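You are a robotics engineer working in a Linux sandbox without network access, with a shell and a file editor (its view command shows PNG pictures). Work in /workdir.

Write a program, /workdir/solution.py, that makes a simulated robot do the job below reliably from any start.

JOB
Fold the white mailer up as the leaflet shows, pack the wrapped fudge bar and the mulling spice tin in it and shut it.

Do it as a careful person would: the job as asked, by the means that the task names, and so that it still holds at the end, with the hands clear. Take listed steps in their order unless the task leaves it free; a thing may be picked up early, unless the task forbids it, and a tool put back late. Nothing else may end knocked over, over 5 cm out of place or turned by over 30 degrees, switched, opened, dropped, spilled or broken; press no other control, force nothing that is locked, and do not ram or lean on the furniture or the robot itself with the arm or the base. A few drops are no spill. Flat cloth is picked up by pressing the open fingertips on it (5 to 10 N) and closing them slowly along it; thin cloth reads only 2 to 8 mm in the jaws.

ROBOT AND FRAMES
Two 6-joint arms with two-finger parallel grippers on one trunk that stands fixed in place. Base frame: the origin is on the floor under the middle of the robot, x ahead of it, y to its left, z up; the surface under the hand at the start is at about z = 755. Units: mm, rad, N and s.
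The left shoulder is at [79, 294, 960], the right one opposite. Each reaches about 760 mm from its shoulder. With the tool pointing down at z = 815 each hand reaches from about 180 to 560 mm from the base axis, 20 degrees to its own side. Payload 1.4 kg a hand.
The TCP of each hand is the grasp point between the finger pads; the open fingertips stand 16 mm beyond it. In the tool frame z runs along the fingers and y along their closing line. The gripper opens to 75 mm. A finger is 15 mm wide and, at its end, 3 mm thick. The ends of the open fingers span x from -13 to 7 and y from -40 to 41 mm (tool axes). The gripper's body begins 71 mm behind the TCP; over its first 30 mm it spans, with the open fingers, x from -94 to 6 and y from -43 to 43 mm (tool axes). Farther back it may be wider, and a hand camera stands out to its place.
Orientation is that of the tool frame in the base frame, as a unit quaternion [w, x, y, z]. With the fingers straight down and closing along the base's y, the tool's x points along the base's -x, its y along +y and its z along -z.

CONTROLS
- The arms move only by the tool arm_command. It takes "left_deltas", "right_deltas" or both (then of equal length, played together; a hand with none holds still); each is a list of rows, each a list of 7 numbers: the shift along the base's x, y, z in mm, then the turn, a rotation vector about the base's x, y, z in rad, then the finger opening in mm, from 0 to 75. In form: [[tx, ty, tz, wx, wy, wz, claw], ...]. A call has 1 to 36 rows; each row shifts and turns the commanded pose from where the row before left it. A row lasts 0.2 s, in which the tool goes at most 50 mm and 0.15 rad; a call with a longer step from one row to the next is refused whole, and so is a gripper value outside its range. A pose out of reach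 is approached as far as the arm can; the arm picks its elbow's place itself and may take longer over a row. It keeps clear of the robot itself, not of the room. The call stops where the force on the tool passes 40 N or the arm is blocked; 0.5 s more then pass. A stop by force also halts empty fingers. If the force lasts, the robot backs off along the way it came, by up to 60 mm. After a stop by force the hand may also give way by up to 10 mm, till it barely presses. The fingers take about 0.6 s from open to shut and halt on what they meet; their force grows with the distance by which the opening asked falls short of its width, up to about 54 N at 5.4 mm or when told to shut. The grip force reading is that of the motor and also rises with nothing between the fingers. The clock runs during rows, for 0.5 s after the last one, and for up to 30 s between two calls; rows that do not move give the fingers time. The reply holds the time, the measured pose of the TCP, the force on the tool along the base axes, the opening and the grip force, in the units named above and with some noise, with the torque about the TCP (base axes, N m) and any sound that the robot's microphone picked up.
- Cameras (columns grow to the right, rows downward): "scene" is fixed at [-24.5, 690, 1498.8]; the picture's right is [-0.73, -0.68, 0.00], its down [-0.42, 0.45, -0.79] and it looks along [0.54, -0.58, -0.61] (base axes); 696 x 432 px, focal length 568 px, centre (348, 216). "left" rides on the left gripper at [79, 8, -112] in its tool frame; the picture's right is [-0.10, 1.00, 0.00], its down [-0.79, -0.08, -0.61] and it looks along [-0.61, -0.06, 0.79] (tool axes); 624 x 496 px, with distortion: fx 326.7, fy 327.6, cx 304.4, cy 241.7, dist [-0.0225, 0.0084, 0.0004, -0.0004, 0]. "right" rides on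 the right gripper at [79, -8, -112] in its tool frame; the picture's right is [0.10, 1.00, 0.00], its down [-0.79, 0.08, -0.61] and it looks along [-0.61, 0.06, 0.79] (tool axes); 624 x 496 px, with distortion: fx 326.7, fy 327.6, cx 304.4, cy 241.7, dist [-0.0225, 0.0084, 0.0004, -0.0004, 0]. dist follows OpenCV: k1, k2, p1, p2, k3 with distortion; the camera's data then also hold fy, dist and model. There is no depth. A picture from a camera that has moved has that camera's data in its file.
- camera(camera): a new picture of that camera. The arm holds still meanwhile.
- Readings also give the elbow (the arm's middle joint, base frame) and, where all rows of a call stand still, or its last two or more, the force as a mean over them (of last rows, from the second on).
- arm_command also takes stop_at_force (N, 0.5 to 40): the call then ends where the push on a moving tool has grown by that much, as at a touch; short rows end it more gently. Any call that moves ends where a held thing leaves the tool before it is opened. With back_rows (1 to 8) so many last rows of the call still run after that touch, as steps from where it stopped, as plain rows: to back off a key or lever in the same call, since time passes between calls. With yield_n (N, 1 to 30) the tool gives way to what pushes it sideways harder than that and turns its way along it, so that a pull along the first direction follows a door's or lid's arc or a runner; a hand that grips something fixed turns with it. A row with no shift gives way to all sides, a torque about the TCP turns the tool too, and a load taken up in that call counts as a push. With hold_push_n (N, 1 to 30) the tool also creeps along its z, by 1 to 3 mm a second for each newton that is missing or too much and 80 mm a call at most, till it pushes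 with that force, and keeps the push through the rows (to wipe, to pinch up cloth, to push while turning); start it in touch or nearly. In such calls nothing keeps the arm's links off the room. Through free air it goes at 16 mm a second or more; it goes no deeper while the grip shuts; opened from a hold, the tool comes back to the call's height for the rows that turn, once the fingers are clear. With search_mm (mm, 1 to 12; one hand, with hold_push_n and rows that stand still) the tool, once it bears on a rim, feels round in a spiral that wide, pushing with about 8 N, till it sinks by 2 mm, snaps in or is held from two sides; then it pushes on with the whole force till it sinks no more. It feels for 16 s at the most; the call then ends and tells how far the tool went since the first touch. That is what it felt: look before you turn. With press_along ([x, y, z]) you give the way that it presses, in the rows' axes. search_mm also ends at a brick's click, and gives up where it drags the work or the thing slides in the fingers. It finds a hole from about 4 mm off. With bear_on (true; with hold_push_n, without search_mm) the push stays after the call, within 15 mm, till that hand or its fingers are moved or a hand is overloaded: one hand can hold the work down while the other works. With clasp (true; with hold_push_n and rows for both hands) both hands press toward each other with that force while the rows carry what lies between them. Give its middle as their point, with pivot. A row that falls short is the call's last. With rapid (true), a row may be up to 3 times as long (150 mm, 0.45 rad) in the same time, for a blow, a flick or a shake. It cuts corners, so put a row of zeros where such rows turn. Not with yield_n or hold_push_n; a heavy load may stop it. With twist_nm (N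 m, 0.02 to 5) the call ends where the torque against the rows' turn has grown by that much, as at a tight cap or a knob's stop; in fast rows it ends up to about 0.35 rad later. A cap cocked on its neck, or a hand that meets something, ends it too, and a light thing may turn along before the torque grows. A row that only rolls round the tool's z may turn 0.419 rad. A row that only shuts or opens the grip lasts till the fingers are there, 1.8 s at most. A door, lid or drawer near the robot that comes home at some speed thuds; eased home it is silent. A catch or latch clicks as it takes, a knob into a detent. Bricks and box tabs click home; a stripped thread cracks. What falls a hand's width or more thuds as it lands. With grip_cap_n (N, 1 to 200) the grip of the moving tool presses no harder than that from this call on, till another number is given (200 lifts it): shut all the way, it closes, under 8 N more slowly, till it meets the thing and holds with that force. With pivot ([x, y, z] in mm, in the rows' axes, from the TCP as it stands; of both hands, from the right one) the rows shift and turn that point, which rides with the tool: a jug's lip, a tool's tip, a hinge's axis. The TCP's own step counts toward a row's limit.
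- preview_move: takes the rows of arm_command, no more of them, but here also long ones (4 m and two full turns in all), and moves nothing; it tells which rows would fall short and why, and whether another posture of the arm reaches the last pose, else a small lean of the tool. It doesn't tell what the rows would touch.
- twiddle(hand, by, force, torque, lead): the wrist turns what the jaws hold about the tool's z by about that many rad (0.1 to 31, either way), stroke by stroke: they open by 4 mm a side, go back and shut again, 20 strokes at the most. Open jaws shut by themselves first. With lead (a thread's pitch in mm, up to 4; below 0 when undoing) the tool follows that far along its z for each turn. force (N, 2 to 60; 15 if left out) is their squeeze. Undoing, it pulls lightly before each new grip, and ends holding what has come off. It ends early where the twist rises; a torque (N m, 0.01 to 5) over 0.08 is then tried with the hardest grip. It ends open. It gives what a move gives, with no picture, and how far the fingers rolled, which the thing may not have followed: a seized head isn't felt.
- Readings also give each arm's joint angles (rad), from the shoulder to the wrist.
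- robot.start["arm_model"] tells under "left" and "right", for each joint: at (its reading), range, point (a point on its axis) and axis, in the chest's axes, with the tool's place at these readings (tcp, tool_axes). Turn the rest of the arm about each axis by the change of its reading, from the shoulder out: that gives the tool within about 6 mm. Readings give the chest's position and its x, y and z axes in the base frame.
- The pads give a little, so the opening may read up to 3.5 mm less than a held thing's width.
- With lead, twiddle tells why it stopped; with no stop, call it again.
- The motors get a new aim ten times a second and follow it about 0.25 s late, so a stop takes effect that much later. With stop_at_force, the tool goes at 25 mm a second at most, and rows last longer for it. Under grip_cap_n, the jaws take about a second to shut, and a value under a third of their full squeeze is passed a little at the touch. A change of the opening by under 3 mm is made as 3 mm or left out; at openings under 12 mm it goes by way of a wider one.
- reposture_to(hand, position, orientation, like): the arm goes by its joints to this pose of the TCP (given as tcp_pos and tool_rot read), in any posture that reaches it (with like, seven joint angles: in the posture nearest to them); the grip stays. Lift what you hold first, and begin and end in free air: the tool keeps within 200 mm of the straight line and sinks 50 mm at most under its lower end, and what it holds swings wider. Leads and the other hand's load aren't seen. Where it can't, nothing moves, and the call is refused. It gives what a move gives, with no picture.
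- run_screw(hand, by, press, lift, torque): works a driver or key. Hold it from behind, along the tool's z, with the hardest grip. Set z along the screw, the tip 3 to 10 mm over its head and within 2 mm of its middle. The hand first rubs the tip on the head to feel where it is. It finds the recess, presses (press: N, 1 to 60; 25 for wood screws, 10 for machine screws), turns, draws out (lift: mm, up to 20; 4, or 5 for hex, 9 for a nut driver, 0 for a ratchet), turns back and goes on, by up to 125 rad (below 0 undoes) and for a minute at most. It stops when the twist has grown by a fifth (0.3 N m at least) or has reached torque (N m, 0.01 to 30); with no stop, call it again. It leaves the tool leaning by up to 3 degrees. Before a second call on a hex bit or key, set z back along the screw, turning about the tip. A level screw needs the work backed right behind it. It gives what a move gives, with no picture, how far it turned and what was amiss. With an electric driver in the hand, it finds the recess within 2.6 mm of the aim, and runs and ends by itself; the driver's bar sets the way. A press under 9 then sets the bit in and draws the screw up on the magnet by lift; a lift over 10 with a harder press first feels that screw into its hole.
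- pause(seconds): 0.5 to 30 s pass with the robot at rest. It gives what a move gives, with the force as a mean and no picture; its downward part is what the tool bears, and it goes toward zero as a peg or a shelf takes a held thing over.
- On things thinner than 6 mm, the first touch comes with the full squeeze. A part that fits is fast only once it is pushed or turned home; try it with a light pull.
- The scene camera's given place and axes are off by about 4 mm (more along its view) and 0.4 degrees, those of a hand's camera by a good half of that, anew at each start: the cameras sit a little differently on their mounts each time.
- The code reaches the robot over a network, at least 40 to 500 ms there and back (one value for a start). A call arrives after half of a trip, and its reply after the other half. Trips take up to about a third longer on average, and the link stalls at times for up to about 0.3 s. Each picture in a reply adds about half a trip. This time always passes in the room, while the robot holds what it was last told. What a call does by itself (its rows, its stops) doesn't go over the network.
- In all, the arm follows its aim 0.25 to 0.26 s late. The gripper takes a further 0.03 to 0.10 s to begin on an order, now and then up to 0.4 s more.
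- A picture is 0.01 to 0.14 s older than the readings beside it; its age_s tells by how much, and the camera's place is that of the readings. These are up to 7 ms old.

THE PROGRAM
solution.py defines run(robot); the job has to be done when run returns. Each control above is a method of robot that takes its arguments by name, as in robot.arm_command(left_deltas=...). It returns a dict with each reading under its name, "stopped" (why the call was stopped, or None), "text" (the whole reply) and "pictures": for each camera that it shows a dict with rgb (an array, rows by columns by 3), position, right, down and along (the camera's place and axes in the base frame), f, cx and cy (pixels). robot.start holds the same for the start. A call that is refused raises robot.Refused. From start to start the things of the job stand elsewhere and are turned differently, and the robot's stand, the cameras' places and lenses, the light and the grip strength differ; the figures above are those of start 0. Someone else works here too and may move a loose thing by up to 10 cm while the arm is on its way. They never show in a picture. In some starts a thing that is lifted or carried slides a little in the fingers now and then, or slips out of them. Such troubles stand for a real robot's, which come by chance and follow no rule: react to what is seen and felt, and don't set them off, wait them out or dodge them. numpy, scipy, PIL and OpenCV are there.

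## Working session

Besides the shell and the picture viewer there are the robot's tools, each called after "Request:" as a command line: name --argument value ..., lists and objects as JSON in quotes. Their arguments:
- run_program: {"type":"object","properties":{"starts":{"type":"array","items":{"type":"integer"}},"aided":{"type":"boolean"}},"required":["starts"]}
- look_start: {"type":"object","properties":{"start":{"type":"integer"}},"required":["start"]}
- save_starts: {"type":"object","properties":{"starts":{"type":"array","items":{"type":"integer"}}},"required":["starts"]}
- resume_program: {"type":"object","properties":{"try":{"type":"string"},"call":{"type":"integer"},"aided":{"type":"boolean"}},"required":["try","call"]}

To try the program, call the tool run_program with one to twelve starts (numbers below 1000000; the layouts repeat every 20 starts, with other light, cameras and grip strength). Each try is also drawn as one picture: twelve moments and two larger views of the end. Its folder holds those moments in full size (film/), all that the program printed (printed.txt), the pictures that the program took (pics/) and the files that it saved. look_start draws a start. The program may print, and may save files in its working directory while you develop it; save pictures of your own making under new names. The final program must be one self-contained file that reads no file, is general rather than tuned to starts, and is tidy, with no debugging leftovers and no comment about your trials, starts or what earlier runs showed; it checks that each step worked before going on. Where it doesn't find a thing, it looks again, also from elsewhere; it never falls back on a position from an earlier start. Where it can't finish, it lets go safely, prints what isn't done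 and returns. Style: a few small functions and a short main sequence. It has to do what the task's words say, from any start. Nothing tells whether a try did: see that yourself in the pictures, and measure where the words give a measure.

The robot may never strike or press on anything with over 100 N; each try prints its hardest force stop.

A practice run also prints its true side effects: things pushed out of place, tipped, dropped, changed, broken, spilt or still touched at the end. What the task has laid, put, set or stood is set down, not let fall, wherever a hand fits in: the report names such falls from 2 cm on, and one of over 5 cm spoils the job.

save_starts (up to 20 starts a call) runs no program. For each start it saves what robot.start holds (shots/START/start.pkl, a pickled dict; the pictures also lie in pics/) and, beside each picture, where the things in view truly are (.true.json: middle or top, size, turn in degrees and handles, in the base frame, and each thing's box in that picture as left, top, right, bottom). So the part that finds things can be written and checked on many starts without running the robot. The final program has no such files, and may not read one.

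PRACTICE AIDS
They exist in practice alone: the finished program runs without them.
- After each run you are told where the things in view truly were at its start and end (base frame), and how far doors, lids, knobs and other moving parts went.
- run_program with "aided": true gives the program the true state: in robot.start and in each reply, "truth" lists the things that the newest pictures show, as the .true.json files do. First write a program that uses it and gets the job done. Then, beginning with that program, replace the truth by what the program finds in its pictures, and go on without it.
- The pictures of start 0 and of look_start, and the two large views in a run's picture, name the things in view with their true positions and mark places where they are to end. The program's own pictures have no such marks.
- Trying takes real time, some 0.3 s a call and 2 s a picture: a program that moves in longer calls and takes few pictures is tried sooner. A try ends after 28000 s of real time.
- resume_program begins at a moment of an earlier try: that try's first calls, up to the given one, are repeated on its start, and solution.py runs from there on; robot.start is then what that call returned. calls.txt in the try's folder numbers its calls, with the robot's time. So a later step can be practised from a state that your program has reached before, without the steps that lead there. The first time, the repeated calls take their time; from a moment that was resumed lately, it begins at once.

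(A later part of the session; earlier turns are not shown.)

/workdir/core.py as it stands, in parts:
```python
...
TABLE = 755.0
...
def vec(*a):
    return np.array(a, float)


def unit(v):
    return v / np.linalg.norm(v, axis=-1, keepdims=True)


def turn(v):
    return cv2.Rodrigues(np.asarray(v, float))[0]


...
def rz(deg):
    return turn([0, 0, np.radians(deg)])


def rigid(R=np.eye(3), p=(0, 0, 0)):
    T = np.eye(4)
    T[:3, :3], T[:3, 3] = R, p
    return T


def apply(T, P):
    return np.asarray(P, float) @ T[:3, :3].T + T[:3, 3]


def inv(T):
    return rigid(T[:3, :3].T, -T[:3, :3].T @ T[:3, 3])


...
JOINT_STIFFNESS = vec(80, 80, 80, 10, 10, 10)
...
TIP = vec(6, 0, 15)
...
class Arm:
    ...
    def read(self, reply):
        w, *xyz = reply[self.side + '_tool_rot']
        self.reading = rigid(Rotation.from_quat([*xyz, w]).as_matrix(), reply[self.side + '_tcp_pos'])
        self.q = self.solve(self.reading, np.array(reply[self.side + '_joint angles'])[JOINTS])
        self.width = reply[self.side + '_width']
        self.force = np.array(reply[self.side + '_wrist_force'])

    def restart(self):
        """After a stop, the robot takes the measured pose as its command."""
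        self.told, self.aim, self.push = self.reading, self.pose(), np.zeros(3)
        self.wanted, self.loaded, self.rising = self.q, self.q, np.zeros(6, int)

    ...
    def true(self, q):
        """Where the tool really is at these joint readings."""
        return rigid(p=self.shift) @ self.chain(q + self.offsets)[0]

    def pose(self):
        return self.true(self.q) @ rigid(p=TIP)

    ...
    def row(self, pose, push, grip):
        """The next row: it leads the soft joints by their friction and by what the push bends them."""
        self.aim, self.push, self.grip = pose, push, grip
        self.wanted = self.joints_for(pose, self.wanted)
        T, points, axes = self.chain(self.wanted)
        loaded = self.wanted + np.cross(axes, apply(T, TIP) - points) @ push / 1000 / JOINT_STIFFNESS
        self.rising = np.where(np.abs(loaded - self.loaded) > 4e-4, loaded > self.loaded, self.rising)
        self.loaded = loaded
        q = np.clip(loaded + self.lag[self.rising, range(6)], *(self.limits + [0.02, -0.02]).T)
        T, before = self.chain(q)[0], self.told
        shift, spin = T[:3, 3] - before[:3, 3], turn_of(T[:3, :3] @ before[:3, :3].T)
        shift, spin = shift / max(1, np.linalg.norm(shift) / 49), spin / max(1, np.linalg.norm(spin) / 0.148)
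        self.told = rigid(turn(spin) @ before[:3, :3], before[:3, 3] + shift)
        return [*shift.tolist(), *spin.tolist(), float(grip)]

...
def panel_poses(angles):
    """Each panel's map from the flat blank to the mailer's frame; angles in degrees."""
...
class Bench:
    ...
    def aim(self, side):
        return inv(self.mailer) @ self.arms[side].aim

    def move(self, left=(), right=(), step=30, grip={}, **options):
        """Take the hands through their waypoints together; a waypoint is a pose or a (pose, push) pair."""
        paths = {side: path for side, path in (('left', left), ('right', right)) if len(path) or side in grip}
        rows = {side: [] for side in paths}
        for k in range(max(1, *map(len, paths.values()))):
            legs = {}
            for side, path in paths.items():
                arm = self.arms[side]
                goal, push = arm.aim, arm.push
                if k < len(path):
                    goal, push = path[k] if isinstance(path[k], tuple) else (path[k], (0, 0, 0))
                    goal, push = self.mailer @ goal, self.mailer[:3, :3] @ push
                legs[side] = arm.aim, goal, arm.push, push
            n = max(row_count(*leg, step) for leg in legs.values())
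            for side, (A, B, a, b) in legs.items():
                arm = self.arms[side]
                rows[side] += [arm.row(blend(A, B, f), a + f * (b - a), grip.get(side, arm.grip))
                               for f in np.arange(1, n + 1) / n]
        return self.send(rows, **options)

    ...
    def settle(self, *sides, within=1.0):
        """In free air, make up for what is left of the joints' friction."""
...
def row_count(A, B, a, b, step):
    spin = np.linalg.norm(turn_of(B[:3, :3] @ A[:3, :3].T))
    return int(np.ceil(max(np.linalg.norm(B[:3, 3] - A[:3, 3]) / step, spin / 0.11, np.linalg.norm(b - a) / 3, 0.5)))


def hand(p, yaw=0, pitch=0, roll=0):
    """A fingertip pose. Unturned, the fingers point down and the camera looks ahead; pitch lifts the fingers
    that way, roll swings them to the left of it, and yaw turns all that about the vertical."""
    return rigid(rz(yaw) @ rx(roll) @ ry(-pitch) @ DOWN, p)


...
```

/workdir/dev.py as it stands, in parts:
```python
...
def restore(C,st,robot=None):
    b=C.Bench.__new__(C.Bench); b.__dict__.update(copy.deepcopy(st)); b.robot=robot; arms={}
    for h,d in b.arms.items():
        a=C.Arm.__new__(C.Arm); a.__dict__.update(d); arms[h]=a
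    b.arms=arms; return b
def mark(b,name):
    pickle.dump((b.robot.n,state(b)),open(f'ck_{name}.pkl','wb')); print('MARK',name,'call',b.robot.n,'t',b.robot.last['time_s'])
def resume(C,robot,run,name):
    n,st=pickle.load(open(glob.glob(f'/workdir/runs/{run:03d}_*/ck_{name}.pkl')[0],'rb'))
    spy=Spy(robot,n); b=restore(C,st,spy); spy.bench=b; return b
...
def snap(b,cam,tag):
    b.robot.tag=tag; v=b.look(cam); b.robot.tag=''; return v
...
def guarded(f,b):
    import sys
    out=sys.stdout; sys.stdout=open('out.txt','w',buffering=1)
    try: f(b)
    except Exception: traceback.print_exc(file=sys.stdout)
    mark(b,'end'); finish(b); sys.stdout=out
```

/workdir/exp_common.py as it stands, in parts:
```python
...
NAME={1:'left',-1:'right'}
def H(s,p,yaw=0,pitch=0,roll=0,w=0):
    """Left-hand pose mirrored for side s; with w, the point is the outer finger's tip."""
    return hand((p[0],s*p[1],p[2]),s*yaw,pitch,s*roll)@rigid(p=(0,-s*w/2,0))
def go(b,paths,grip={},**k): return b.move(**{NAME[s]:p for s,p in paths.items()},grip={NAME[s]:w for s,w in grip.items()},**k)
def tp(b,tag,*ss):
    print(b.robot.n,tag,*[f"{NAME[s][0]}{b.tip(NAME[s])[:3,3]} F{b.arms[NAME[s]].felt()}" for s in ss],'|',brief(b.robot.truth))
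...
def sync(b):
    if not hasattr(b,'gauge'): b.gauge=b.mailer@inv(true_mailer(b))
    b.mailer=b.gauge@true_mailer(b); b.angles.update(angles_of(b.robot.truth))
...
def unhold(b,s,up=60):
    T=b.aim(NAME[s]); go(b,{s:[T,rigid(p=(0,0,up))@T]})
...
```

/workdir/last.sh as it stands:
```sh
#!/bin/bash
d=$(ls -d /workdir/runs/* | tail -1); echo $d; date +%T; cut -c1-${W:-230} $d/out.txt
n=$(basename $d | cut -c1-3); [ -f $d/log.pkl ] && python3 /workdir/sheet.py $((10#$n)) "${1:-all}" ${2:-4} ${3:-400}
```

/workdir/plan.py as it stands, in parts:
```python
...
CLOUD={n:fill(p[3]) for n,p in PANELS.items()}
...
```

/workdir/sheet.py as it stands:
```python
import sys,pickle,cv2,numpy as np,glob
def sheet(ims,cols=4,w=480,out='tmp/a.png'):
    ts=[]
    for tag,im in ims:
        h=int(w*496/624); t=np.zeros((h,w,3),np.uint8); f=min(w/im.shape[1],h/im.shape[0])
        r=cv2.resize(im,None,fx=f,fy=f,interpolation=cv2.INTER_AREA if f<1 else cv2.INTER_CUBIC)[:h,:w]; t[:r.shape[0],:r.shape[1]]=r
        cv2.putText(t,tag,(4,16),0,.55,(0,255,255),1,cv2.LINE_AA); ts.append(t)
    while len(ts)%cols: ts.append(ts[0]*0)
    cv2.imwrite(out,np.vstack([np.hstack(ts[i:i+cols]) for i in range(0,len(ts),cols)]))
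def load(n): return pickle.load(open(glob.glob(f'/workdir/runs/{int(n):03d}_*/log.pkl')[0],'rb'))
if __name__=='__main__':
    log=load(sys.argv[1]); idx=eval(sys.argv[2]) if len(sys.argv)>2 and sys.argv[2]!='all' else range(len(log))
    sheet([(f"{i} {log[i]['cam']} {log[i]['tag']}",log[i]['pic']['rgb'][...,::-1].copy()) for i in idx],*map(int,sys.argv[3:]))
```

```bash
cd /workdir && cat > solution.py <<'E'
import sys; sys.path.insert(0,'/workdir')
from exp_common import *
def main(b):
    s=-1; h=NAME[s]; snap(b,'scene','0'); snap(b,h,'0'); sync(b); tp(b,'start',s,-s)
    def at(name,p,extra={}): return apply(panel_poses({**b.angles,**extra})[name],p)
    p=at('right back ear',(92,-127,3)); print(p)
    P=lambda q,dz=0: hand(q+(0,0,dz),20,15,10)
    go(b,{s:[P(vec(130,-165,70)),P(p,25),P(p,4)]},{s:0}); snap(b,h,'ear')
    for dz in(-8,-16,-p[2]+3):
        go(b,{s:[(P(p,dz),(0,0,-2))]},step=4); tp(b,f'ear {dz}',s)
    snap(b,h,'ear'); go(b,{s:[P(p,15)]},step=8); tp(b,'ear off',s); sync(b)
    p=at('right wing',(178,-120,3)); print(p)
    go(b,{s:[P(vec(120,-170,110)),P(p,20),P(p,4)]}); snap(b,h,'wing')
    q=vec(178,-120,3)
    for f in(.3,.6,.85,1):
        go(b,{s:[(P(at('right wing',q*(1,1,1),{'back':34*(1-f),'right wing':31*(1-f)})),(0,0,-3))]},step=6); tp(b,f'wing {f}',s)
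    snap(b,h,'wing'); go(b,{s:[P(p,20)]},step=8); tp(b,'wing off',s); snap(b,'scene','off')
    go(b,{s:[P(vec(60,-230,120))]})
    T=b.aim('left')
    for d in((-15,-40,0),(-30,-80,0)):
        go(b,{1:[(rigid(p=d)@T,(-2,-4,-8))]},step=8); tp(b,'drag',1)
    unhold(b,1); snap(b,'scene','dragged'); tp(b,'end',1)
def run(robot): guarded(main,resume(C,robot,20,'end'))
E
```

```text
(no output)
```

Request:
resume_program --try "020_start1" --call 69 --aided true

```text
start 1: the program ran to its end; ended at 136 s after 23 calls; force stops 1, the hardest at 40 N; side effects: none; picture: runs/022_start1/film.png
truly, at the start (base frame, mm): white mailer middle [325.0, 80.0, 756.0], turned -90.0 degrees; wrapped fudge bar middle [493.0, 380.0, 764.0], turned 13.0 degrees; white mailer inside top [329.0, 80.0, 758.0], turned -90.0 degrees; mulling spice tin middle [490.0, -304.0, 764.0], turned -168.0 degrees; white mailer left inner wall middle [325.0, 266.0, 756.0], turned to 0.0 degrees (shut 90.0, open 0.0); white mailer left wall top middle [325.0, 233.0, 756.0], turned to 0.0 degrees (shut 90.0, open 0.0); white mailer right inner wall middle [325.0, -106.0, 756.0], turned to 0.0 degrees (shut 90.0, open 0.0); white mailer left front ear middle [242.0, 189.0, 756.0], turned to -0.0 degrees (shut 90.0, open 0.0); white mailer left outer wall middle [325.0, 199.0, 756.0], turned to -0.0 degrees (shut 90.0, open 0.0); white mailer right wall top middle [325.0, -73.0, 756.0], turned to 0.0 degrees (shut 90.0, open 0.0); white mailer left back ear middle [408.0, 189.0, 756.0], turned to 0.0 degrees (shut 90.0, open 0.0); white mailer right outer wall middle [325.0, -39.0, 756.0], turned to -0.0 degrees (shut 90.0, open 0.0)
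truly, at the end (base frame, mm): white mailer middle [311.0, 21.0, 757.0], turned -86.0 degrees; wrapped fudge bar middle [493.0, 380.0, 764.0], turned 13.0 degrees; white mailer inside top [315.0, 21.0, 758.0], turned -86.0 degrees; mulling spice tin middle [490.0, -304.0, 764.0], turned -168.0 degrees; white mailer front wall middle [227.0, 16.0, 757.0], turned to 0.2 degrees (shut 90.0, open 0.0); white mailer left front ear middle [221.0, 124.0, 757.0], turned to 0.0 degrees (shut 90.0, open 0.0); white mailer left outer wall middle [303.0, 140.0, 757.0], turned to 0.1 degrees (shut 90.0, open 0.0); white mailer back wall middle [395.0, 27.0, 763.0], turned to 12.4 degrees (shut 90.0, open 0.0); white mailer right back ear middle [400.0, -82.0, 763.0], turned to -0.0 degrees (shut 90.0, open 0.0); white mailer right front ear middle [235.0, -93.0, 757.0], turned to 0.0 degrees (shut 90.0, open 0.0); white mailer right inner wall middle [323.0, -165.0, 757.0], turned to 0.0 degrees (shut 90.0, open 0.0); white mailer right outer wall middle [319.0, -98.0, 757.0], turned to -0.0 degrees (shut 90.0, open 0.0); white mailer left wall top middle [301.0, 174.0, 757.0], turned to -0.0 degrees (shut 90.0, open 0.0); white mailer right wall top middle [321.0, -131.0, 757.0], turned to 0.0 degrees (shut 90.0, open 0.0); white mailer left back ear middle [386.0, 135.0, 763.0], turned to 0.1 degrees (shut 90.0, open 0.0); white mailer right lid wing middle [482.0, -67.0, 784.0], turned to 11.2 degrees (shut 90.0, open 0.0)
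truly, parts that move: white mailer left inner wall turns from 90 (shut) to 0 (open) degrees: 0 at the start, 0 to 0 on the way, -0 at the end; white mailer left wall top turns from 90 (shut) to 0 (open) degrees: 0 at the start, 0 to 0 on the way, -0 at the end; white mailer right inner wall turns from 90 (shut) to 0 (open) degrees: 0 at the start, 0 to 0 on the way, 0 at the end; white mailer left front ear turns from 90 (shut) to 0 (open) degrees: -0 at the start, -0 to -0 on the way, 0 at the end; white mailer left outer wall turns from 90 (shut) to 0 (open) degrees: -0 at the start, -0 to 0.1 on the way, 0.1 at the end; white mailer right wall top turns from 90 (shut) to 0 (open) degrees: 0 at the start, 0 to 0 on the way, 0 at the end; white mailer left back ear turns from 90 (shut) to 0 (open) degrees: 0 at the start, 0 to 0.1 on the way, 0.1 at the end; white mailer right outer wall turns from 90 (shut) to 0 (open) degrees: -0 at the start, -0 to -0 on the way, -0 at the end
```

```bash
cd /workdir && ./last.sh all 4 400
```

```text
/workdir/runs/022_start1
19:39:03
71 start r[ 136.  -152.5   57. ] F[-0.2 -0.2  0.1] l[-14.9  31.    3.1] F[  0.7  -1.3 -17.4] | M[326.0, 81.0, 756.0] y-89.0 t0 back=34 RW=31
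[  84.7 -127.    23.9]
74 ear -8 r[  85.2 -127.3   14.4] F[-0.4 -0.4 -1.1] | M[326.0, 81.0, 756.0] y-89.0 t0 back=18 RBE=-2 RW=31
75 ear -16 r[  85.7 -127.1    7.9] F[-0.2 -0.1 -1.8] | M[326.0, 81.0, 756.0] y-89.0 t0 back=7 RBE=-1 RW=31
76 ear -20.88571009292307 r[  86.5 -127.1    4. ] F[ 0.   0.1 -2.4] | M[326.0, 81.0, 756.0] y-89.0 t0 RW=31
78 ear off r[  87.5 -125.8   40.6] F[ 0.1  0.1 -0.6] | M[326.0, 81.0, 756.0] y-89.0 t0 back=9 RW=31
[ 172.5 -113.2   44.8]
81 wing 0.3 r[ 156.2 -120.4   53.3] F[ 0.3 -0.3  0.5] | M[326.0, 81.0, 756.0] y-89.0 t0 back=9 RW=26
82 wing 0.6 r[ 165.3 -121.1   31.8] F[ 0.5 -0.1 -0.9] | M[326.0, 81.0, 756.0] y-89.0 t0 back=5 lid=-1 RW=21
83 wing 0.85 r[ 169.6 -121.9   11. ] F[ 0.8  0.1 -1.9] | M[326.0, 81.0, 756.0] y-89.0 t0 back=1 lid=-2 RW=6
84 wing 1 r[ 169.8 -121.7    4.7] F[ 1.1  0.5 -4.3] | M[326.0, 81.0, 756.0] y-89.0 t0 back=1 lid=-1
86 wing off r[ 173.8 -113.8   64.6] F[ 0.1 -0.3 -0. ] | M[326.0, 81.0, 756.0] y-89.0 t0 back=8 lid=-1 RW=11
  STOP 89 stopped in row 6 (left hand): the force on the tool passed its limit at 40 N (the readings are from after the stop); the commanded pose is now the measured one
89 drag l[-11.9  14.    8. ] F[0. 0. 0.] | M[324.0, 70.0, 757.0] y-89.0 t0 back=10 lid=-1
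90 drag l[-41.9 -56.7   6.7] F[-0.7 -4.1 -9.7] | M[311.0, 22.0, 756.0] y-86.0 t0 back=12 RW=11
92 end l[-45.  -50.   60.8] F[0.5 1.  1. ] | M[311.0, 21.0, 757.0] y-86.0 t0 back=12 lid=-1 RW=11
MARK end call 92 t 135.1
```

View /workdir/tmp/a.png

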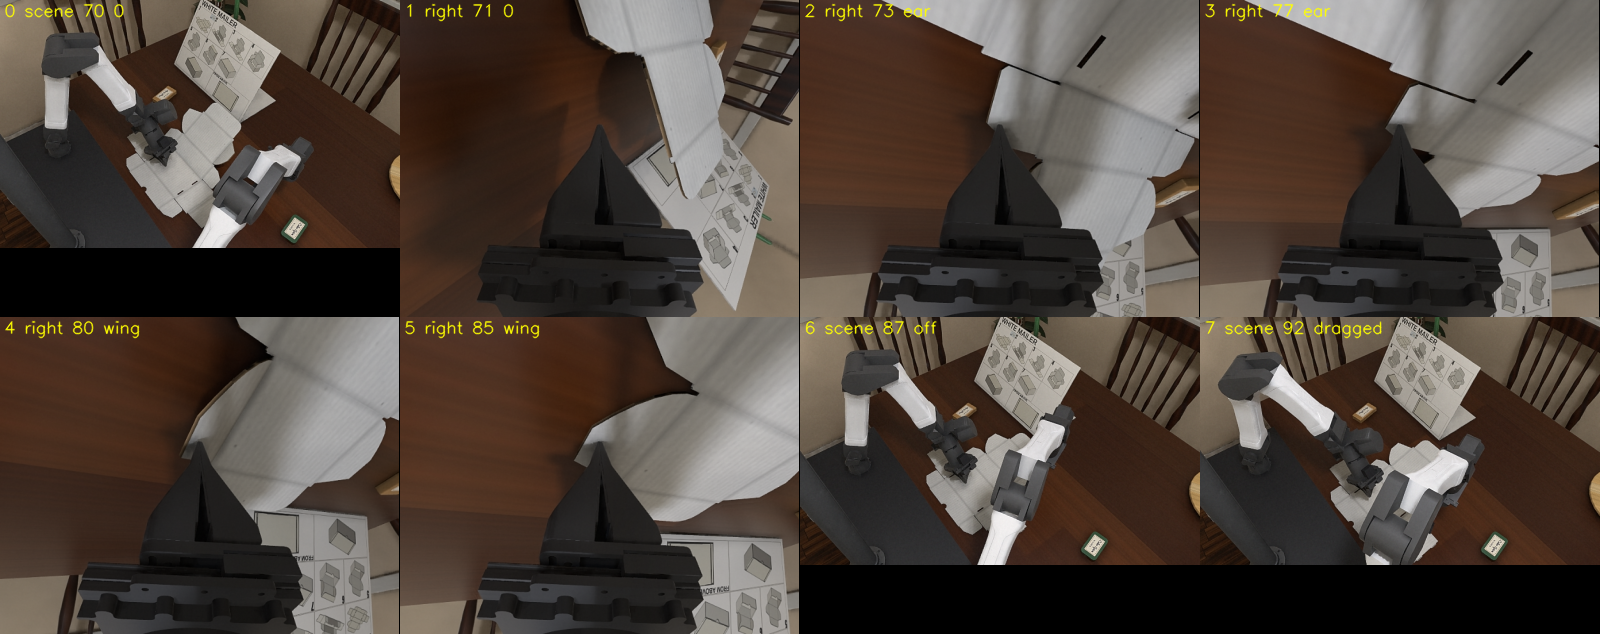

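```bash
cd /workdir && cat > tmp/lay2.py <<'E'
import sys; sys.path.insert(0,'/workdir')
from plan import *
import json,glob
flat=np.vstack([c[:,:2] for c in CLOUD.values()])
def rect(t):
    c=np.array(t['centre'][:2]); R=rz(t['yaw'])[:2,:2]; return c,R,np.array(t['size'][:2])/2
def d(P,r):
    q=np.abs((P-r[0])@r[1])-r[2]; return np.linalg.norm(np.maximum(q,0),axis=1).min()
for n in range(20):
    T={}
    for f in glob.glob(f'shots/{n}/pics/*.true.json'):
        for t in json.load(open(f))['things']: T[t['name']]=t
    m=np.array(T['white mailer']['centre'][:2]); it=[rect(T[k]) for k in('wrapped fudge bar','mulling spice tin') if k in T]
    ok=[]
    for y in range(-90,140,10):
        c=min(d(flat+m+f*(np.array([310,y])-m),r) for r in it for f in(.25,.5,.75,1))
        ends=np.array([(310+x,y+s*yy) for s in(1,-1) for x,yy in((0,235),(0,255))])
        c2=min(d(ends,r) for r in it)
        if c>12 and c2>15: ok.append(y)
    print(n,m,[(r[0]-m,round(np.degrees(np.arctan2(r[1][1,0],r[1][0,0])))) for r in it],min(ok),max(ok))
E
python3 tmp/lay2.py | sed 's/array//g'
```

```text
0 [425.  80.] [(([153., 370.]), -136), (([ 164., -362.]), -66)] -90 130
1 [325.  80.] [(([168., 300.]), 13), (([ 165., -384.]), -168)] -90 130
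2 [275. -70.] [(([106., 381.]), -159), (([ 128., -309.]), -94)] -90 40
3 [325. -70.] [(([129., 382.]), -7), (([ 132., -267.]), -98)] -90 130
4 [375. -20.] [(([159., 365.]), 122), (([ 153., -278.]), -95)] -90 130
5 [375. 130.] [(([136., 344.]), -93), (([ 169., -322.]), -44)] -20 130
6 [325.  80.] [(([120., 355.]), 145), (([ 151., -264.]), -95)] 10 130
7 [375. -20.] [(([146., 349.]), 1), (([ 169., -274.]), 88)] -90 130
8 [275.  30.] [(([159., 338.]), 168), (([ 129., -269.]), -93)] -40 130
9 [325.  80.] [(([ 63., 394.]), 20), (([ 154., -369.]), -103)] -90 130
10 [425. 130.] [(([160., 362.]), 151)] -90 130
11 [275.  80.] [(([153., 333.]), 25), (([ 126., -272.]), -94)] 0 130
12 [375. 130.] [(([ 91., 328.]), 141), (([ 138., -370.]), -71)] -50 130
13 [425.  30.] [(([131., 318.]), -9), (([ 140., -341.]), -96)] -90 130
14 [425. 130.] [(([ 83., 374.]), -93)] -90 130
15 [275.  80.] [(([109., 326.]), -44), (([ 155., -305.]), 97)] -30 130
16 [375.  80.] [(([103., 341.]), -139), (([ 162., -303.]), 114)] -40 130
17 [375. 130.] [(([ 86., 348.]), -77), (([ 152., -349.]), -117)] -40 130
18 [275. -70.] [(([ 94., 358.]), 62), (([ 130., -343.]), -88)] -90 0
19 [325.  80.] [(([ 83., 377.]), -164), (([ 161., -372.]), 110)] -90 130
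```

```bash
cd /workdir && python3 - <<'E'
import re
s=open('core.py').read()
s=s.replace("self.told, self.aim, self.push = self.reading, self.pose(), np.zeros(3)","self.told, self.aim, self.push = self.reading, self.pose(), np.zeros((2, 3))")
s=s.replace("loaded = self.wanted + np.cross(axes, apply(T, TIP) - points) @ push / 1000 / JOINT_STIFFNESS",
"torques = np.cross(axes, apply(T, TIP) - points) @ push[0] + axes @ push[1]\n        loaded = self.wanted + torques / 1000 / JOINT_STIFFNESS")
s=s.replace("""                    goal, push = path[k] if isinstance(path[k], tuple) else (path[k], (0, 0, 0))
                    goal, push = self.mailer @ goal, self.mailer[:3, :3] @ push
""","""                    point = path[k] if isinstance(path[k], tuple) else (path[k],)
                    goal, force, lever = *point, *np.zeros((3 - len(point), 3))
                    goal, push = self.mailer @ goal, np.array([force, np.cross(lever, force)]) @ self.mailer[:3, :3].T
""")
s=s.replace('a waypoint is a pose or a (pose, push) pair."""','a waypoint is a pose, or a pose with the force to\n        exert there and that force\'s lever."""')
s=s.replace("np.linalg.norm(b - a) / 3, 0.5","np.linalg.norm(b[0] - a[0]) / 3, 0.5")
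open('core.py','w').write(s)
s=open('dev.py').read()
s=s.replace("a.__dict__.update(d); arms[h]=a","a.__dict__.update(d); arms[h]=a\n        if a.push.ndim==1: a.push=np.array([a.push,np.zeros(3)])")
open('dev.py','w').write(s)
E
cat >> exp_common.py <<'E'
def drag(b,goal,spots={1:(0,120),-1:(0,-120)},force=5):
    """goal: new mailer pose in the base frame"""
    Ts={s:hand((*p,3),-s*30,0) for s,p in spots.items()}
    go(b,{s:[rigid(p=(0,0,50))@T,rigid(p=(0,0,7))@T] for s,T in Ts.items()},{s:0 for s in Ts})
    D=inv(b.mailer)@goal; F=vec(0,0,-force); G=F+.45*force*unit(D[:3,3])
    go(b,{s:[T,(T,F),(T,G),(D@T,G),(D@T,F/2)] for s,T in Ts.items()},step=12); tp(b,'dragged',*Ts)
    go(b,{s:[D@T,rigid(p=(0,0,70))@D@T] for s,T in Ts.items()})
def pinch_peel(b,s,hinge,out,radius,yaw,pitch=0,top=50,gap=5,press=16,cap=8):
    h=NAME[s]; out=vec(*out,0); axis=np.cross(out,(0,0,1)); R0=hand((0,0,0),yaw,pitch)[:3,:3]
    A=vec(*hinge,3)+out*(radius+gap-75)
    def P(phi,w,dz=0,F=None):
        R=turn(axis*np.radians(phi)); T=rigid(R@R0,A+R@out*w/2+(0,0,dz))
        return T if F is None else (T,(0,0,-F),-R@out*w/2*(phi>-2.9))
    go(b,{s:[P(-3,75,40),P(-3,75,9)]},{s:75}); b.settle(h); snap(b,h,'above')
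    go(b,{s:[P(-3,75),P(-3,75,0,3)]},step=4); tp(b,'down',s)
    w=75-gap-1
    go(b,{s:[P(-3,w,0,3)]*3},{s:w},grip_cap_n=cap); tp(b,f'closed {b.arms[h].width}',s); snap(b,h,'closed')
    go(b,{s:[P(-2.5,w,0,press)]}); go(b,{s:[P(-2.5,w,0,press)]*3},{s:w-8}); tp(b,f'pressed {b.arms[h].width} {b.robot.last[h+"_finger_force"]}',s)
    last=-2
    for phi in(8,20,35,top):
        go(b,{s:[P(p,w-1,0,press) for p in np.linspace(last,phi,5)[1:]]}); last=phi; tp(b,f'{phi} w{b.arms[h].width}',s)
    snap(b,h,'top')
    go(b,{s:[P(top-5,w,0,5),P(top-15,75,0,1),P(top-20,75,8)]},{s:75},grip_cap_n=200); T=b.aim(h)
    go(b,{s:[rigid(p=out*4+(0,0,50))@T]}); tp(b,'off',s)
E
cat > solution.py <<'E'
import sys; sys.path.insert(0,'/workdir')
from exp_common import *
def main(b):
    snap(b,'scene','0'); sync(b)
    drag(b,rigid(p=(310,10,TABLE))@inv(b.gauge) if 0 else rigid(p=(-15,-70,0))@b.mailer)
    go(b,{1:[H(1,(0,200,130),-30)],-1:[H(-1,(-20,250,130),-30)]}); snap(b,'scene','placed'); sync(b); tp(b,'placed'); mark(b,'placed')
    pinch_peel(b,1,(-54,45),(-1,0),62,-90,0,45)
    go(b,{1:[hand((20,100,110),-90)]})
    pinch_peel(b,1,(54,108),(1,0),60,-90,0,45,gap=4)
    snap(b,'scene','end')
def run(robot): guarded(main,resume(C,robot,15,'cal'))
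E
```

```text
(no output)
```

Request:
resume_program --try "015_start1" --call 27 --aided true

```text
start 1: the program ran to its end; ended at 99 s after 39 calls; force stops 0; side effects: none; picture: runs/023_start1/film.png
truly, at the start (base frame, mm): white mailer middle [325.0, 80.0, 756.0], turned -90.0 degrees; wrapped fudge bar middle [493.0, 380.0, 764.0], turned 13.0 degrees; white mailer inside top [329.0, 80.0, 758.0], turned -90.0 degrees; mulling spice tin middle [490.0, -304.0, 764.0], turned -168.0 degrees; white mailer left inner wall middle [325.0, 266.0, 756.0], turned to 0.0 degrees (shut 90.0, open 0.0); white mailer left wall top middle [325.0, 233.0, 756.0], turned to 0.0 degrees (shut 90.0, open 0.0); white mailer right inner wall middle [325.0, -106.0, 756.0], turned to 0.0 degrees (shut 90.0, open 0.0); white mailer left front ear middle [242.0, 189.0, 756.0], turned to -0.0 degrees (shut 90.0, open 0.0); white mailer left outer wall middle [325.0, 199.0, 756.0], turned to -0.0 degrees (shut 90.0, open 0.0); white mailer right wall top middle [325.0, -73.0, 756.0], turned to 0.0 degrees (shut 90.0, open 0.0); white mailer left back ear middle [408.0, 189.0, 756.0], turned to 0.0 degrees (shut 90.0, open 0.0); white mailer right outer wall middle [325.0, -39.0, 756.0], turned to -0.0 degrees (shut 90.0, open 0.0)
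truly, at the end (base frame, mm): white mailer middle [317.0, 32.0, 757.0], turned -90.0 degrees; wrapped fudge bar middle [493.0, 380.0, 764.0], turned 13.0 degrees; white mailer inside top [321.0, 32.0, 758.0], turned -90.0 degrees; mulling spice tin middle [490.0, -304.0, 764.0], turned -168.0 degrees; white mailer left back ear middle [399.0, 141.0, 757.0], turned to 0.4 degrees (shut 90.0, open 0.0); white mailer left outer wall middle [316.0, 151.0, 757.0], turned to 0.0 degrees (shut 90.0, open 0.0); white mailer left wall top middle [316.0, 184.0, 757.0], turned to 0.4 degrees (shut 90.0, open 0.0); white mailer left lid wing middle [484.0, 132.0, 757.0], turned to 0.1 degrees (shut 90.0, open 0.0); white mailer back wall middle [402.0, 32.0, 757.0], turned to 0.5 degrees (shut 90.0, open 0.0); white mailer left inner wall middle [315.0, 218.0, 757.0], turned to -0.0 degrees (shut 90.0, open 0.0); white mailer right inner wall middle [318.0, -155.0, 757.0], turned to -0.0 degrees (shut 90.0, open 0.0); white mailer right wall top middle [318.0, -121.0, 757.0], turned to 0.4 degrees (shut 90.0, open 0.0); white mailer lid middle [484.0, 33.0, 757.0], turned to -0.6 degrees (shut 90.0, open 0.0); white mailer right outer wall middle [318.0, -87.0, 757.0], turned to -0.0 degrees (shut 90.0, open 0.0); white mailer left front ear middle [233.0, 140.0, 757.0], turned to 0.4 degrees (shut 90.0, open 0.0); white mailer right front ear middle [235.0, -78.0, 757.0], turned to 0.1 degrees (shut 90.0, open 0.0)
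truly, parts that move: white mailer left inner wall turns from 90 (shut) to 0 (open) degrees: 0 at the start, 0 to 0 on the way, -0 at the end; white mailer left wall top turns from 90 (shut) to 0 (open) degrees: 0 at the start, 0 to 0.4 on the way, 0.4 at the end; white mailer right inner wall turns from 90 (shut) to 0 (open) degrees: 0 at the start, 0 to 0 on the way, -0 at the end; white mailer left front ear turns from 90 (shut) to 0 (open) degrees: -0 at the start, -0 to 0.4 on the way, 0.4 at the end; white mailer left outer wall turns from 90 (shut) to 0 (open) degrees: -0 at the start, -0 to 0.2 on the way, 0 at the end; white mailer right wall top turns from 90 (shut) to 0 (open) degrees: 0 at the start, 0 to 0.4 on the way, 0.4 at the end; white mailer left back ear turns from 90 (shut) to 0 (open) degrees: 0 at the start, 0 to 8.1 on the way, 0.4 at the end; white mailer right outer wall turns from 90 (shut) to 0 (open) degrees: -0 at the start, -0.1 to -0 on the way, -0 at the end
```

```bash
cd /workdir && ./last.sh "[1,2,3,4,5,6,7,8]" 4 400
```

```text
/workdir/runs/023_start1
19:49:27
30 dragged l[-13.   55.6   6.7] F[-0.7 -1.  -5. ] r[ -10.2 -181.5    4. ] F[-0.4 -0.8 -3.1] | M[315.0, 32.0, 756.0] y-89.0 t0 
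33 placed | M[315.0, 32.0, 757.0] y-89.0 t0 
MARK placed call 33 t 49.0
  STOP 34 stopped in row 11 (left hand): the arm was blocked (arm near the robot's body); the commanded pose is now the measured one
  TEXT 36 left hand out of reach, approached as fa nd out of reach, approached as far as the arm can: row 7 (row 7: the arm would meet the robot's body; short by 4.0 mm and 0.0 rad)
36 down l[-76.3  55.5  29.8] F[0. 0. 0.] | M[315.0, 32.0, 757.0] y-89.0 t0 
  TEXT 37 left hand out of reach, approached as fa out of reach, approached as far as the arm can: row 1 (row 1: the arm would meet the robot's body; short by 23.0 mm and 0.035 rad)
37 closed 69.0 l[-76.5  55.9  29.7] F[0. 0. 0.] | M[315.0, 32.0, 757.0] y-89.0 t0 
  TEXT 39 left hand out of reach, approached as fa  out of reach, approached as far as the arm can: row 1 (row 1: the arm would meet the robot's body; short by 6.0 mm and 0.017 rad)
  TEXT 40 left hand out of reach, approached as fa out of reach, approached as far as the arm can: row 1 (row 1: the arm would meet the robot's body; short by 14.0 mm and 0.035 rad)
40 pressed 62.0 0.0 l[-79.7  57.2  21.6] F[0. 0. 0.] | M[315.0, 32.0, 757.0] y-89.0 t0 
  TEXT 41 left hand out of reach, approached as fa  out of reach, approached as far as the arm can: row 3 (row 3: the arm would meet the robot's body; short by 5.0 mm and 0.017 rad)
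41 8 w62.0 l[-87.3  55.8   7.6] F[0. 0. 0.] | M[315.0, 32.0, 757.0] y-89.0 t0 
42 20 w61.4 l[-83.6  46.3  17.1] F[ -1.7  -0.6 -17.2] | M[315.0, 32.0, 757.0] y-89.0 t0 
43 35 w61.0 l[-78.3  46.4  24.1] F[ -1.2  -0.5 -16. ] | M[315.0, 32.0, 757.0] y-89.0 t0 
44 45 w60.9 l[-74.3  46.9  28.2] F[ -0.5  -0.6 -15.6] | M[315.0, 32.0, 757.0] y-89.0 t0 
47 off l[-86.5  40.3  69.9] F[1.7 0.2 3.4] | M[316.0, 32.0, 757.0] y-89.0 t0 
54 down l[ 77.5 107.2   4.7] F[ 0.5  0.1 -5.1] | M[316.0, 32.0, 757.0] y-89.0 t0 
55 closed 71.6 l[ 78.2 106.7   4.9] F[ 0.2  0.1 -5. ] | M[316.0, 32.0, 757.0] y-89.0 t0 
58 pressed 70.5 11.3 l[ 78.1 106.5   2.5] F[  2.4   0.2 -16.6] | M[316.0, 32.0, 757.0] y-89.0 t0 
59 8 w70.0 l[ 76.5 105.5   9.4] F[  2.9   0.8 -16.8] | M[316.0, 32.0, 757.0] y-89.0 t0 back=11 LBE=8
60 20 w60.8 l[ 70.6 106.2  15. ] F[  3.6   1.  -17.2] | M[316.0, 31.0, 757.0] y-89.0 t0 lid=-1
61 35 w60.5 l[ 66.1 105.5  22.2] F[  4.7   1.2 -17.7] | M[316.0, 31.0, 757.0] y-89.0 t0 lid=-1
62 45 w60.1 l[ 61.2 105.8  25.1] F[  5.2   1.3 -18.2] | M[317.0, 31.0, 757.0] y-89.0 t0 lid=-1
65 off l[ 82.8 105.3  77.6] F[-0.3  0.3  0. ] | M[317.0, 32.0, 757.0] y-90.0 t0 lid=-1
MARK end call 66 t 98.2
```

View /workdir/tmp/a.png

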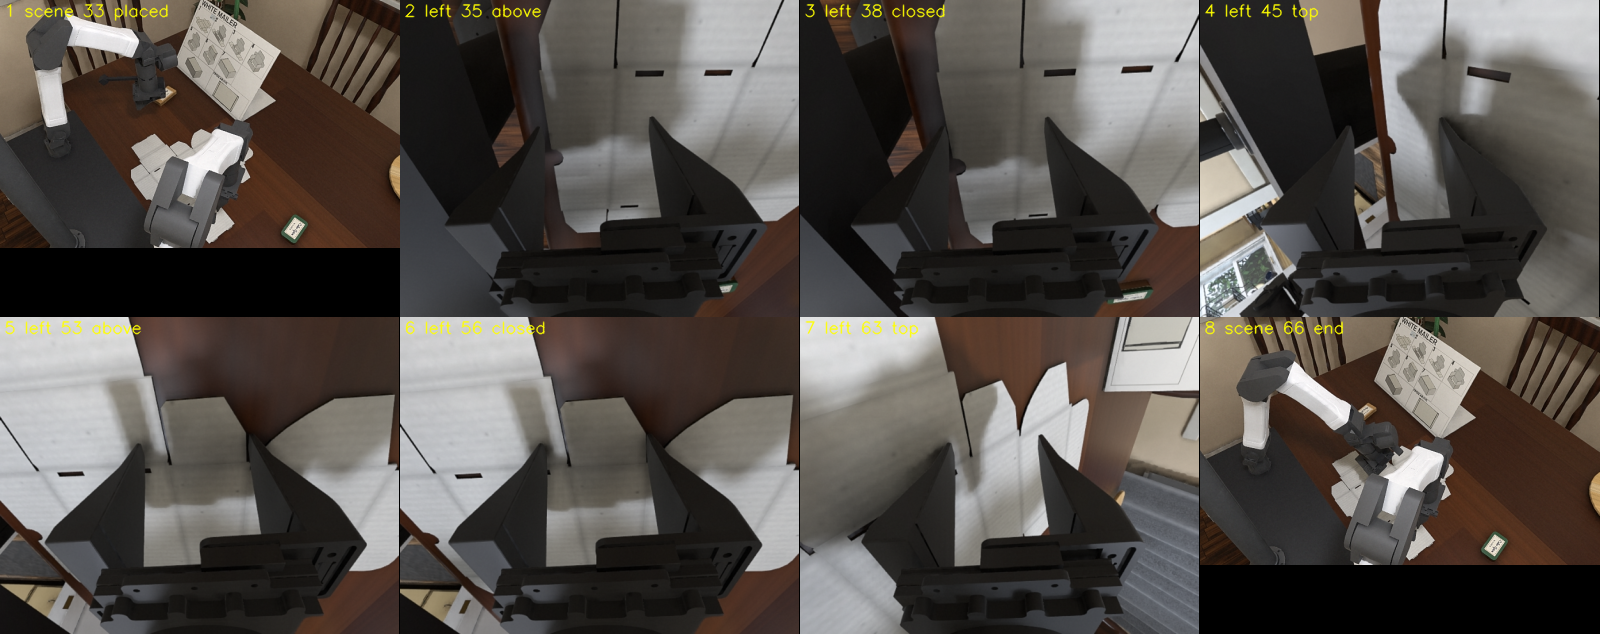

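```bash
cd /workdir && python3 - <<'E'
s=open('exp_common.py').read()
i=s.index('def pinch_peel')
s=s[:i]+'''def pinch_peel(b,s,hinge,out,radius,yaw,pitch=0,tops=(45,),gap=5,press=16,cap=8,wait=0):
    h=NAME[s]; out=vec(*out,0); axis=np.cross(out,(0,0,1)); R0=hand((0,0,0),yaw,pitch)[:3,:3]
    A=vec(*hinge,3)+out*(radius+gap-75)
    def P(phi,w,dz=0,F=None):
        R=turn(axis*np.radians(phi)); T=rigid(R@R0,A+R@out*w/2+(0,0,dz))
        return T if F is None else (T,(0,0,-F),-R@out*w/2*(phi>-2.6))
    go(b,{s:[P(-3,75,30),P(-3,75,8)]},{s:75}); b.settle(h)
    go(b,{s:[P(-3,75),P(-3,75,0,3)]},step=4)
    w=75-gap-1
    go(b,{s:[P(-3,w,0,3)]*2},{s:w},grip_cap_n=cap)
    go(b,{s:[P(-3,w,0,press)]}); go(b,{s:[P(-3,w,0,press)]*3},{s:w-8}); tp(b,f'pressed {b.arms[h].width} {b.robot.last[h+"_finger_force"]}',s)
    for top in tops:
        go(b,{s:[P(top,w-1,0,press)]}); tp(b,f'{top} w{b.arms[h].width}',s)
    for k in range(wait):
        go(b,{s:[P(top,w-1,0,press)]*3}); tp(b,f'wait w{b.arms[h].width}',s)
    snap(b,h,'top')
    go(b,{s:[P(top*.8,w,0,5),P(top*.6,75,0,1),P(top*.5,75,8)]},{s:75},grip_cap_n=200); T=b.aim(h)
    go(b,{s:[rigid(p=out*4+(0,0,40))@T]}); tp(b,'off',s); sync(b)
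'''
open('exp_common.py','w').write(s)
E
cat > solution.py <<'E'
import sys; sys.path.insert(0,'/workdir')
from exp_common import *
def main(b):
    go(b,{1:[hand((40,110,110),-90)]}); snap(b,'left','0'); sync(b)
    pinch_peel(b,1,(54,108),(1,0),60,-90,0,(6,),gap=4,wait=6)
    pinch_peel(b,1,(54,106),(1,0),60,-90,-12,(6,),gap=4,wait=6)
    pinch_peel(b,1,(54,106),(1,0),60,-90,-12,(6,),gap=4,wait=6,cap=16,press=28)
    pinch_peel(b,1,(54,106),(1,0),60,-90,-12,(45,),gap=4,wait=2,cap=12,press=22)
    snap(b,'scene','end')
def run(robot): guarded(main,resume(C,robot,23,'placed'))
E
```

```text
(no output)
```

Request:
resume_program --try "023_start1" --call 33 --aided true

```text
start 1: the program ran to its end; ended at 159 s after 69 calls; force stops 0; side effects: none; picture: runs/024_start1/film.png
truly, at the start (base frame, mm): white mailer middle [325.0, 80.0, 756.0], turned -90.0 degrees; wrapped fudge bar middle [493.0, 380.0, 764.0], turned 13.0 degrees; white mailer inside top [329.0, 80.0, 758.0], turned -90.0 degrees; mulling spice tin middle [490.0, -304.0, 764.0], turned -168.0 degrees; white mailer left inner wall middle [325.0, 266.0, 756.0], turned to 0.0 degrees (shut 90.0, open 0.0); white mailer left wall top middle [325.0, 233.0, 756.0], turned to 0.0 degrees (shut 90.0, open 0.0); white mailer right inner wall middle [325.0, -106.0, 756.0], turned to 0.0 degrees (shut 90.0, open 0.0); white mailer left front ear middle [242.0, 189.0, 756.0], turned to -0.0 degrees (shut 90.0, open 0.0); white mailer left outer wall middle [325.0, 199.0, 756.0], turned to -0.0 degrees (shut 90.0, open 0.0); white mailer right wall top middle [325.0, -73.0, 756.0], turned to 0.0 degrees (shut 90.0, open 0.0); white mailer left back ear middle [408.0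, 189.0, 756.0], turned to 0.0 degrees (shut 90.0, open 0.0); white mailer right outer wall middle [325.0, -39.0, 756.0], turned to -0.0 degrees (shut 90.0, open 0.0)
truly, at the end (base frame, mm): white mailer middle [320.0, 33.0, 757.0], turned -90.0 degrees; wrapped fudge bar middle [493.0, 380.0, 764.0], turned 13.0 degrees; white mailer inside top [324.0, 33.0, 758.0], turned -90.0 degrees; mulling spice tin middle [490.0, -304.0, 764.0], turned -168.0 degrees; white mailer left back ear middle [403.0, 141.0, 762.0], turned to -0.1 degrees (shut 90.0, open 0.0); white mailer left outer wall middle [321.0, 152.0, 757.0], turned to 0.0 degrees (shut 90.0, open 0.0); white mailer left lid wing middle [487.0, 131.0, 777.0], turned to 0.7 degrees (shut 90.0, open 0.0); white mailer left wall top middle [321.0, 185.0, 757.0], turned to 0.2 degrees (shut 90.0, open 0.0); white mailer back wall middle [404.0, 32.0, 762.0], turned to 10.9 degrees (shut 90.0, open 0.0); white mailer left inner wall middle [321.0, 219.0, 757.0], turned to -0.0 degrees (shut 90.0, open 0.0); white mailer lid middle [486.0, 32.0, 777.0], turned to -1.3 degrees (shut 90.0, open 0.0); white mailer right inner wall middle [320.0, -154.0, 757.0], turned to -0.0 degrees (shut 90.0, open 0.0); white mailer right wall top middle [320.0, -120.0, 757.0], turned to 0.3 degrees (shut 90.0, open 0.0); white mailer right outer wall middle [320.0, -86.0, 757.0], turned to -0.0 degrees (shut 90.0, open 0.0); white mailer left front ear middle [238.0, 142.0, 757.0], turned to 0.9 degrees (shut 90.0, open 0.0); white mailer right front ear middle [237.0, -76.0, 757.0], turned to 0.1 degrees (shut 90.0, open 0.0)
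truly, parts that move: white mailer left inner wall turns from 90 (shut) to 0 (open) degrees: 0 at the start, 0 to 0 on the way, -0 at the end; white mailer left wall top turns from 90 (shut) to 0 (open) degrees: 0 at the start, 0 to 0.2 on the way, 0.2 at the end; white mailer right inner wall turns from 90 (shut) to 0 (open) degrees: 0 at the start, 0 to 0 on the way, -0 at the end; white mailer left front ear turns from 90 (shut) to 0 (open) degrees: -0 at the start, -0 to 1 on the way, 0.9 at the end; white mailer left outer wall turns from 90 (shut) to 0 (open) degrees: -0 at the start, -0 to 0.8 on the way, 0 at the end; white mailer right wall top turns from 90 (shut) to 0 (open) degrees: 0 at the start, 0 to 0.4 on the way, 0.3 at the end; white mailer left back ear turns from 90 (shut) to 0 (open) degrees: 0 at the start, -0.1 to 4.9 on the way, -0.1 at the end; white mailer right outer wall turns from 90 (shut) to 0 (open) degrees: -0 at the start, -0.1 to -0 on the way, -0 at the end
```

```bash
cd /workdir && sed -i "s/return (f\"M{m\[0\]\['centre'\]} y{m\[0\]\['yaw'\]} t{m\[0\]\['tilt'\]} \"/return (f\"M{m[0]['centre'][0]:.0f},{m[0]['centre'][1]:.0f},{m[0]['centre'][2]-756:.0f} y{m[0]['yaw']+90:.0f} t{m[0]['tilt']} \"/" dev.py && ./last.sh "[1,2,3,4]" 4 400
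```

```text
/workdir/runs/024_start1
19:54:01
43 pressed 65.7 10.7 l[ 80.8 103.8   2.8] F[  0.1   0.4 -16.8] | M[316.0, 32.0, 757.0] y-90.0 t0 
44 6 w65.4 l[ 80.4 103.3   8.5] F[  2.6   1.  -16.3] | M[316.0, 32.0, 757.0] y-90.0 t0 back=10 LBE=5
45 wait w65.4 l[ 80.4 103.3   8.5] F[  2.6   1.  -16.3] | M[316.0, 32.0, 757.0] y-90.0 t0 back=10 LBE=5
46 wait w65.4 l[ 80.4 103.3   8.5] F[  2.6   1.  -16.3] | M[316.0, 32.0, 757.0] y-90.0 t0 back=10 LBE=5
47 wait w65.3 l[ 80.4 103.3   8.5] F[  2.6   1.  -16.3] | M[316.0, 32.0, 757.0] y-90.0 t0 back=10 LBE=5
48 wait w65.3 l[ 80.4 103.3   8.5] F[  2.6   1.  -16.3] | M[316.0, 32.0, 757.0] y-90.0 t0 back=10 LBE=5
49 wait w65.3 l[ 80.4 103.3   8.5] F[  2.6   1.  -16.3] | M[316.0, 32.0, 757.0] y-90.0 t0 back=10 LBE=5
50 wait w65.2 l[ 80.4 103.3   8.5] F[  2.6   1.  -16.3] | M[316.0, 32.0, 757.0] y-90.0 t0 back=10 LBE=5
53 off l[ 83.6 108.5  52. ] F[-0.2 -0.1  0.5] | M[316.0, 32.0, 757.0] y-89.0 t0 LBE=1
61 pressed 67.7 9.1 l[ 80.4 102.9   4.9] F[  0.3   0.8 -17.6] | M[317.0, 32.0, 757.0] y-90.0 t0 
62 6 w67.4 l[ 79.5 102.4  10.9] F[  3.    1.2 -17.2] | M[317.0, 32.0, 757.0] y-90.0 t0 back=10 LBE=5
63 wait w67.4 l[ 79.4 102.4  10.8] F[  3.    1.2 -17.2] | M[317.0, 32.0, 757.0] y-90.0 t0 back=10 LBE=5
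64 wait w67.4 l[ 79.4 102.4  10.9] F[  3.    1.3 -17.2] | M[317.0, 32.0, 757.0] y-90.0 t0 back=10 LBE=5
65 wait w67.4 l[ 79.4 102.4  10.9] F[  3.    1.3 -17.2] | M[317.0, 32.0, 757.0] y-90.0 t0 back=10 LBE=5
66 wait w67.4 l[ 79.4 102.4  10.9] F[  3.    1.3 -17.2] | M[317.0, 32.0, 757.0] y-90.0 t0 back=10 LBE=5
67 wait w67.4 l[ 79.4 102.5  10.9] F[  3.    1.2 -17.2] | M[317.0, 32.0, 757.0] y-90.0 t0 back=10 LBE=5
68 wait w67.4 l[ 79.3 102.5  10.9] F[  3.    1.2 -17.2] | M[317.0, 32.0, 757.0] y-90.0 t0 back=10 LBE=5
71 off l[ 83.8 107.3  50.7] F[-0.4 -0.6  1. ] | M[317.0, 32.0, 757.0] y-90.0 t0 LBE=1 LW=1
79 pressed 65.8 12.7 l[ 79.6 102.9   2.4] F[  0.2   0.4 -28.7] | M[319.0, 32.0, 757.0] y-90.0 t0 LW=1
80 6 w65.4 l[ 79.5 101.8   8.2] F[  4.5   0.9 -27.7] | M[319.0, 32.0, 758.0] y-90.0 t1 back=9 LBE=2 LFE=1 LO=1 LW=1
81 wait w65.4 l[ 79.5 101.7   8.2] F[  4.5   1.  -27.6] | M[319.0, 32.0, 758.0] y-90.0 t1 back=9 LBE=2 LFE=1 LO=1 LW=1
82 wait w65.4 l[ 79.5 101.7   8.2] F[  4.5   1.  -27.6] | M[319.0, 32.0, 758.0] y-90.0 t1 back=9 LBE=2 LFE=1 LO=1 LW=1
83 wait w65.4 l[ 79.5 101.7   8.3] F[  4.5   1.  -27.6] | M[319.0, 32.0, 758.0] y-90.0 t1 back=9 LBE=2 LFE=1 LO=1 LW=1
84 wait w65.4 l[ 79.6 101.7   8.3] F[  4.4   1.  -27.6] | M[319.0, 32.0, 758.0] y-90.0 t1 back=9 LBE=2 LFE=1 LO=1 LW=1
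85 wait w65.4 l[ 79.6 101.6   8.3] F[  4.4   1.  -27.6] | M[319.0, 32.0, 758.0] y-90.0 t1 back=9 LBE=2 LFE=1 LO=1 LW=1
86 wait w65.4 l[ 79.6 101.6   8.3] F[  4.4   1.  -27.6] | M[319.0, 32.0, 758.0] y-90.0 t1 back=9 LBE=2 LFE=1 LO=1 LW=1
89 off l[ 83.9 108.6  50.8] F[-0.2 -0.8  1. ] | M[319.0, 32.0, 757.0] y-90.0 t0 LBE=1 LFE=1 LW=1
95 pressed 67.4 6.8 l[ 79.8 102.5   4. ] F[  0.3   0.6 -23.4] | M[320.0, 32.0, 757.0] y-90.0 t0 LFE=1 LW=1
96 45 w60.3 l[ 64.  102.1  25.7] F[  4.2   1.2 -21.3] | M[320.0, 32.0, 757.0] y-90.0 t0 back=11 LFE=1 LW=1 lid=-1
97 wait w60.3 l[ 64.  102.1  25.7] F[  4.2   1.2 -21.3] | M[320.0, 32.0, 757.0] y-90.0 t0 back=11 LFE=1 LW=1 lid=-1
98 wait w60.3 l[ 64.  102.   25.8] F[  4.3   1.2 -21.4] | M[320.0, 32.0, 757.0] y-90.0 t0 back=11 LFE=1 LW=1 lid=-1
101 off l[ 81.2 107.5  63.5] F[-0.7 -0.6  0.7] | M[320.0, 33.0, 757.0] y-90.0 t0 back=11 LFE=1 LW=1 lid=-1
MARK end call 102 t 158.6
```

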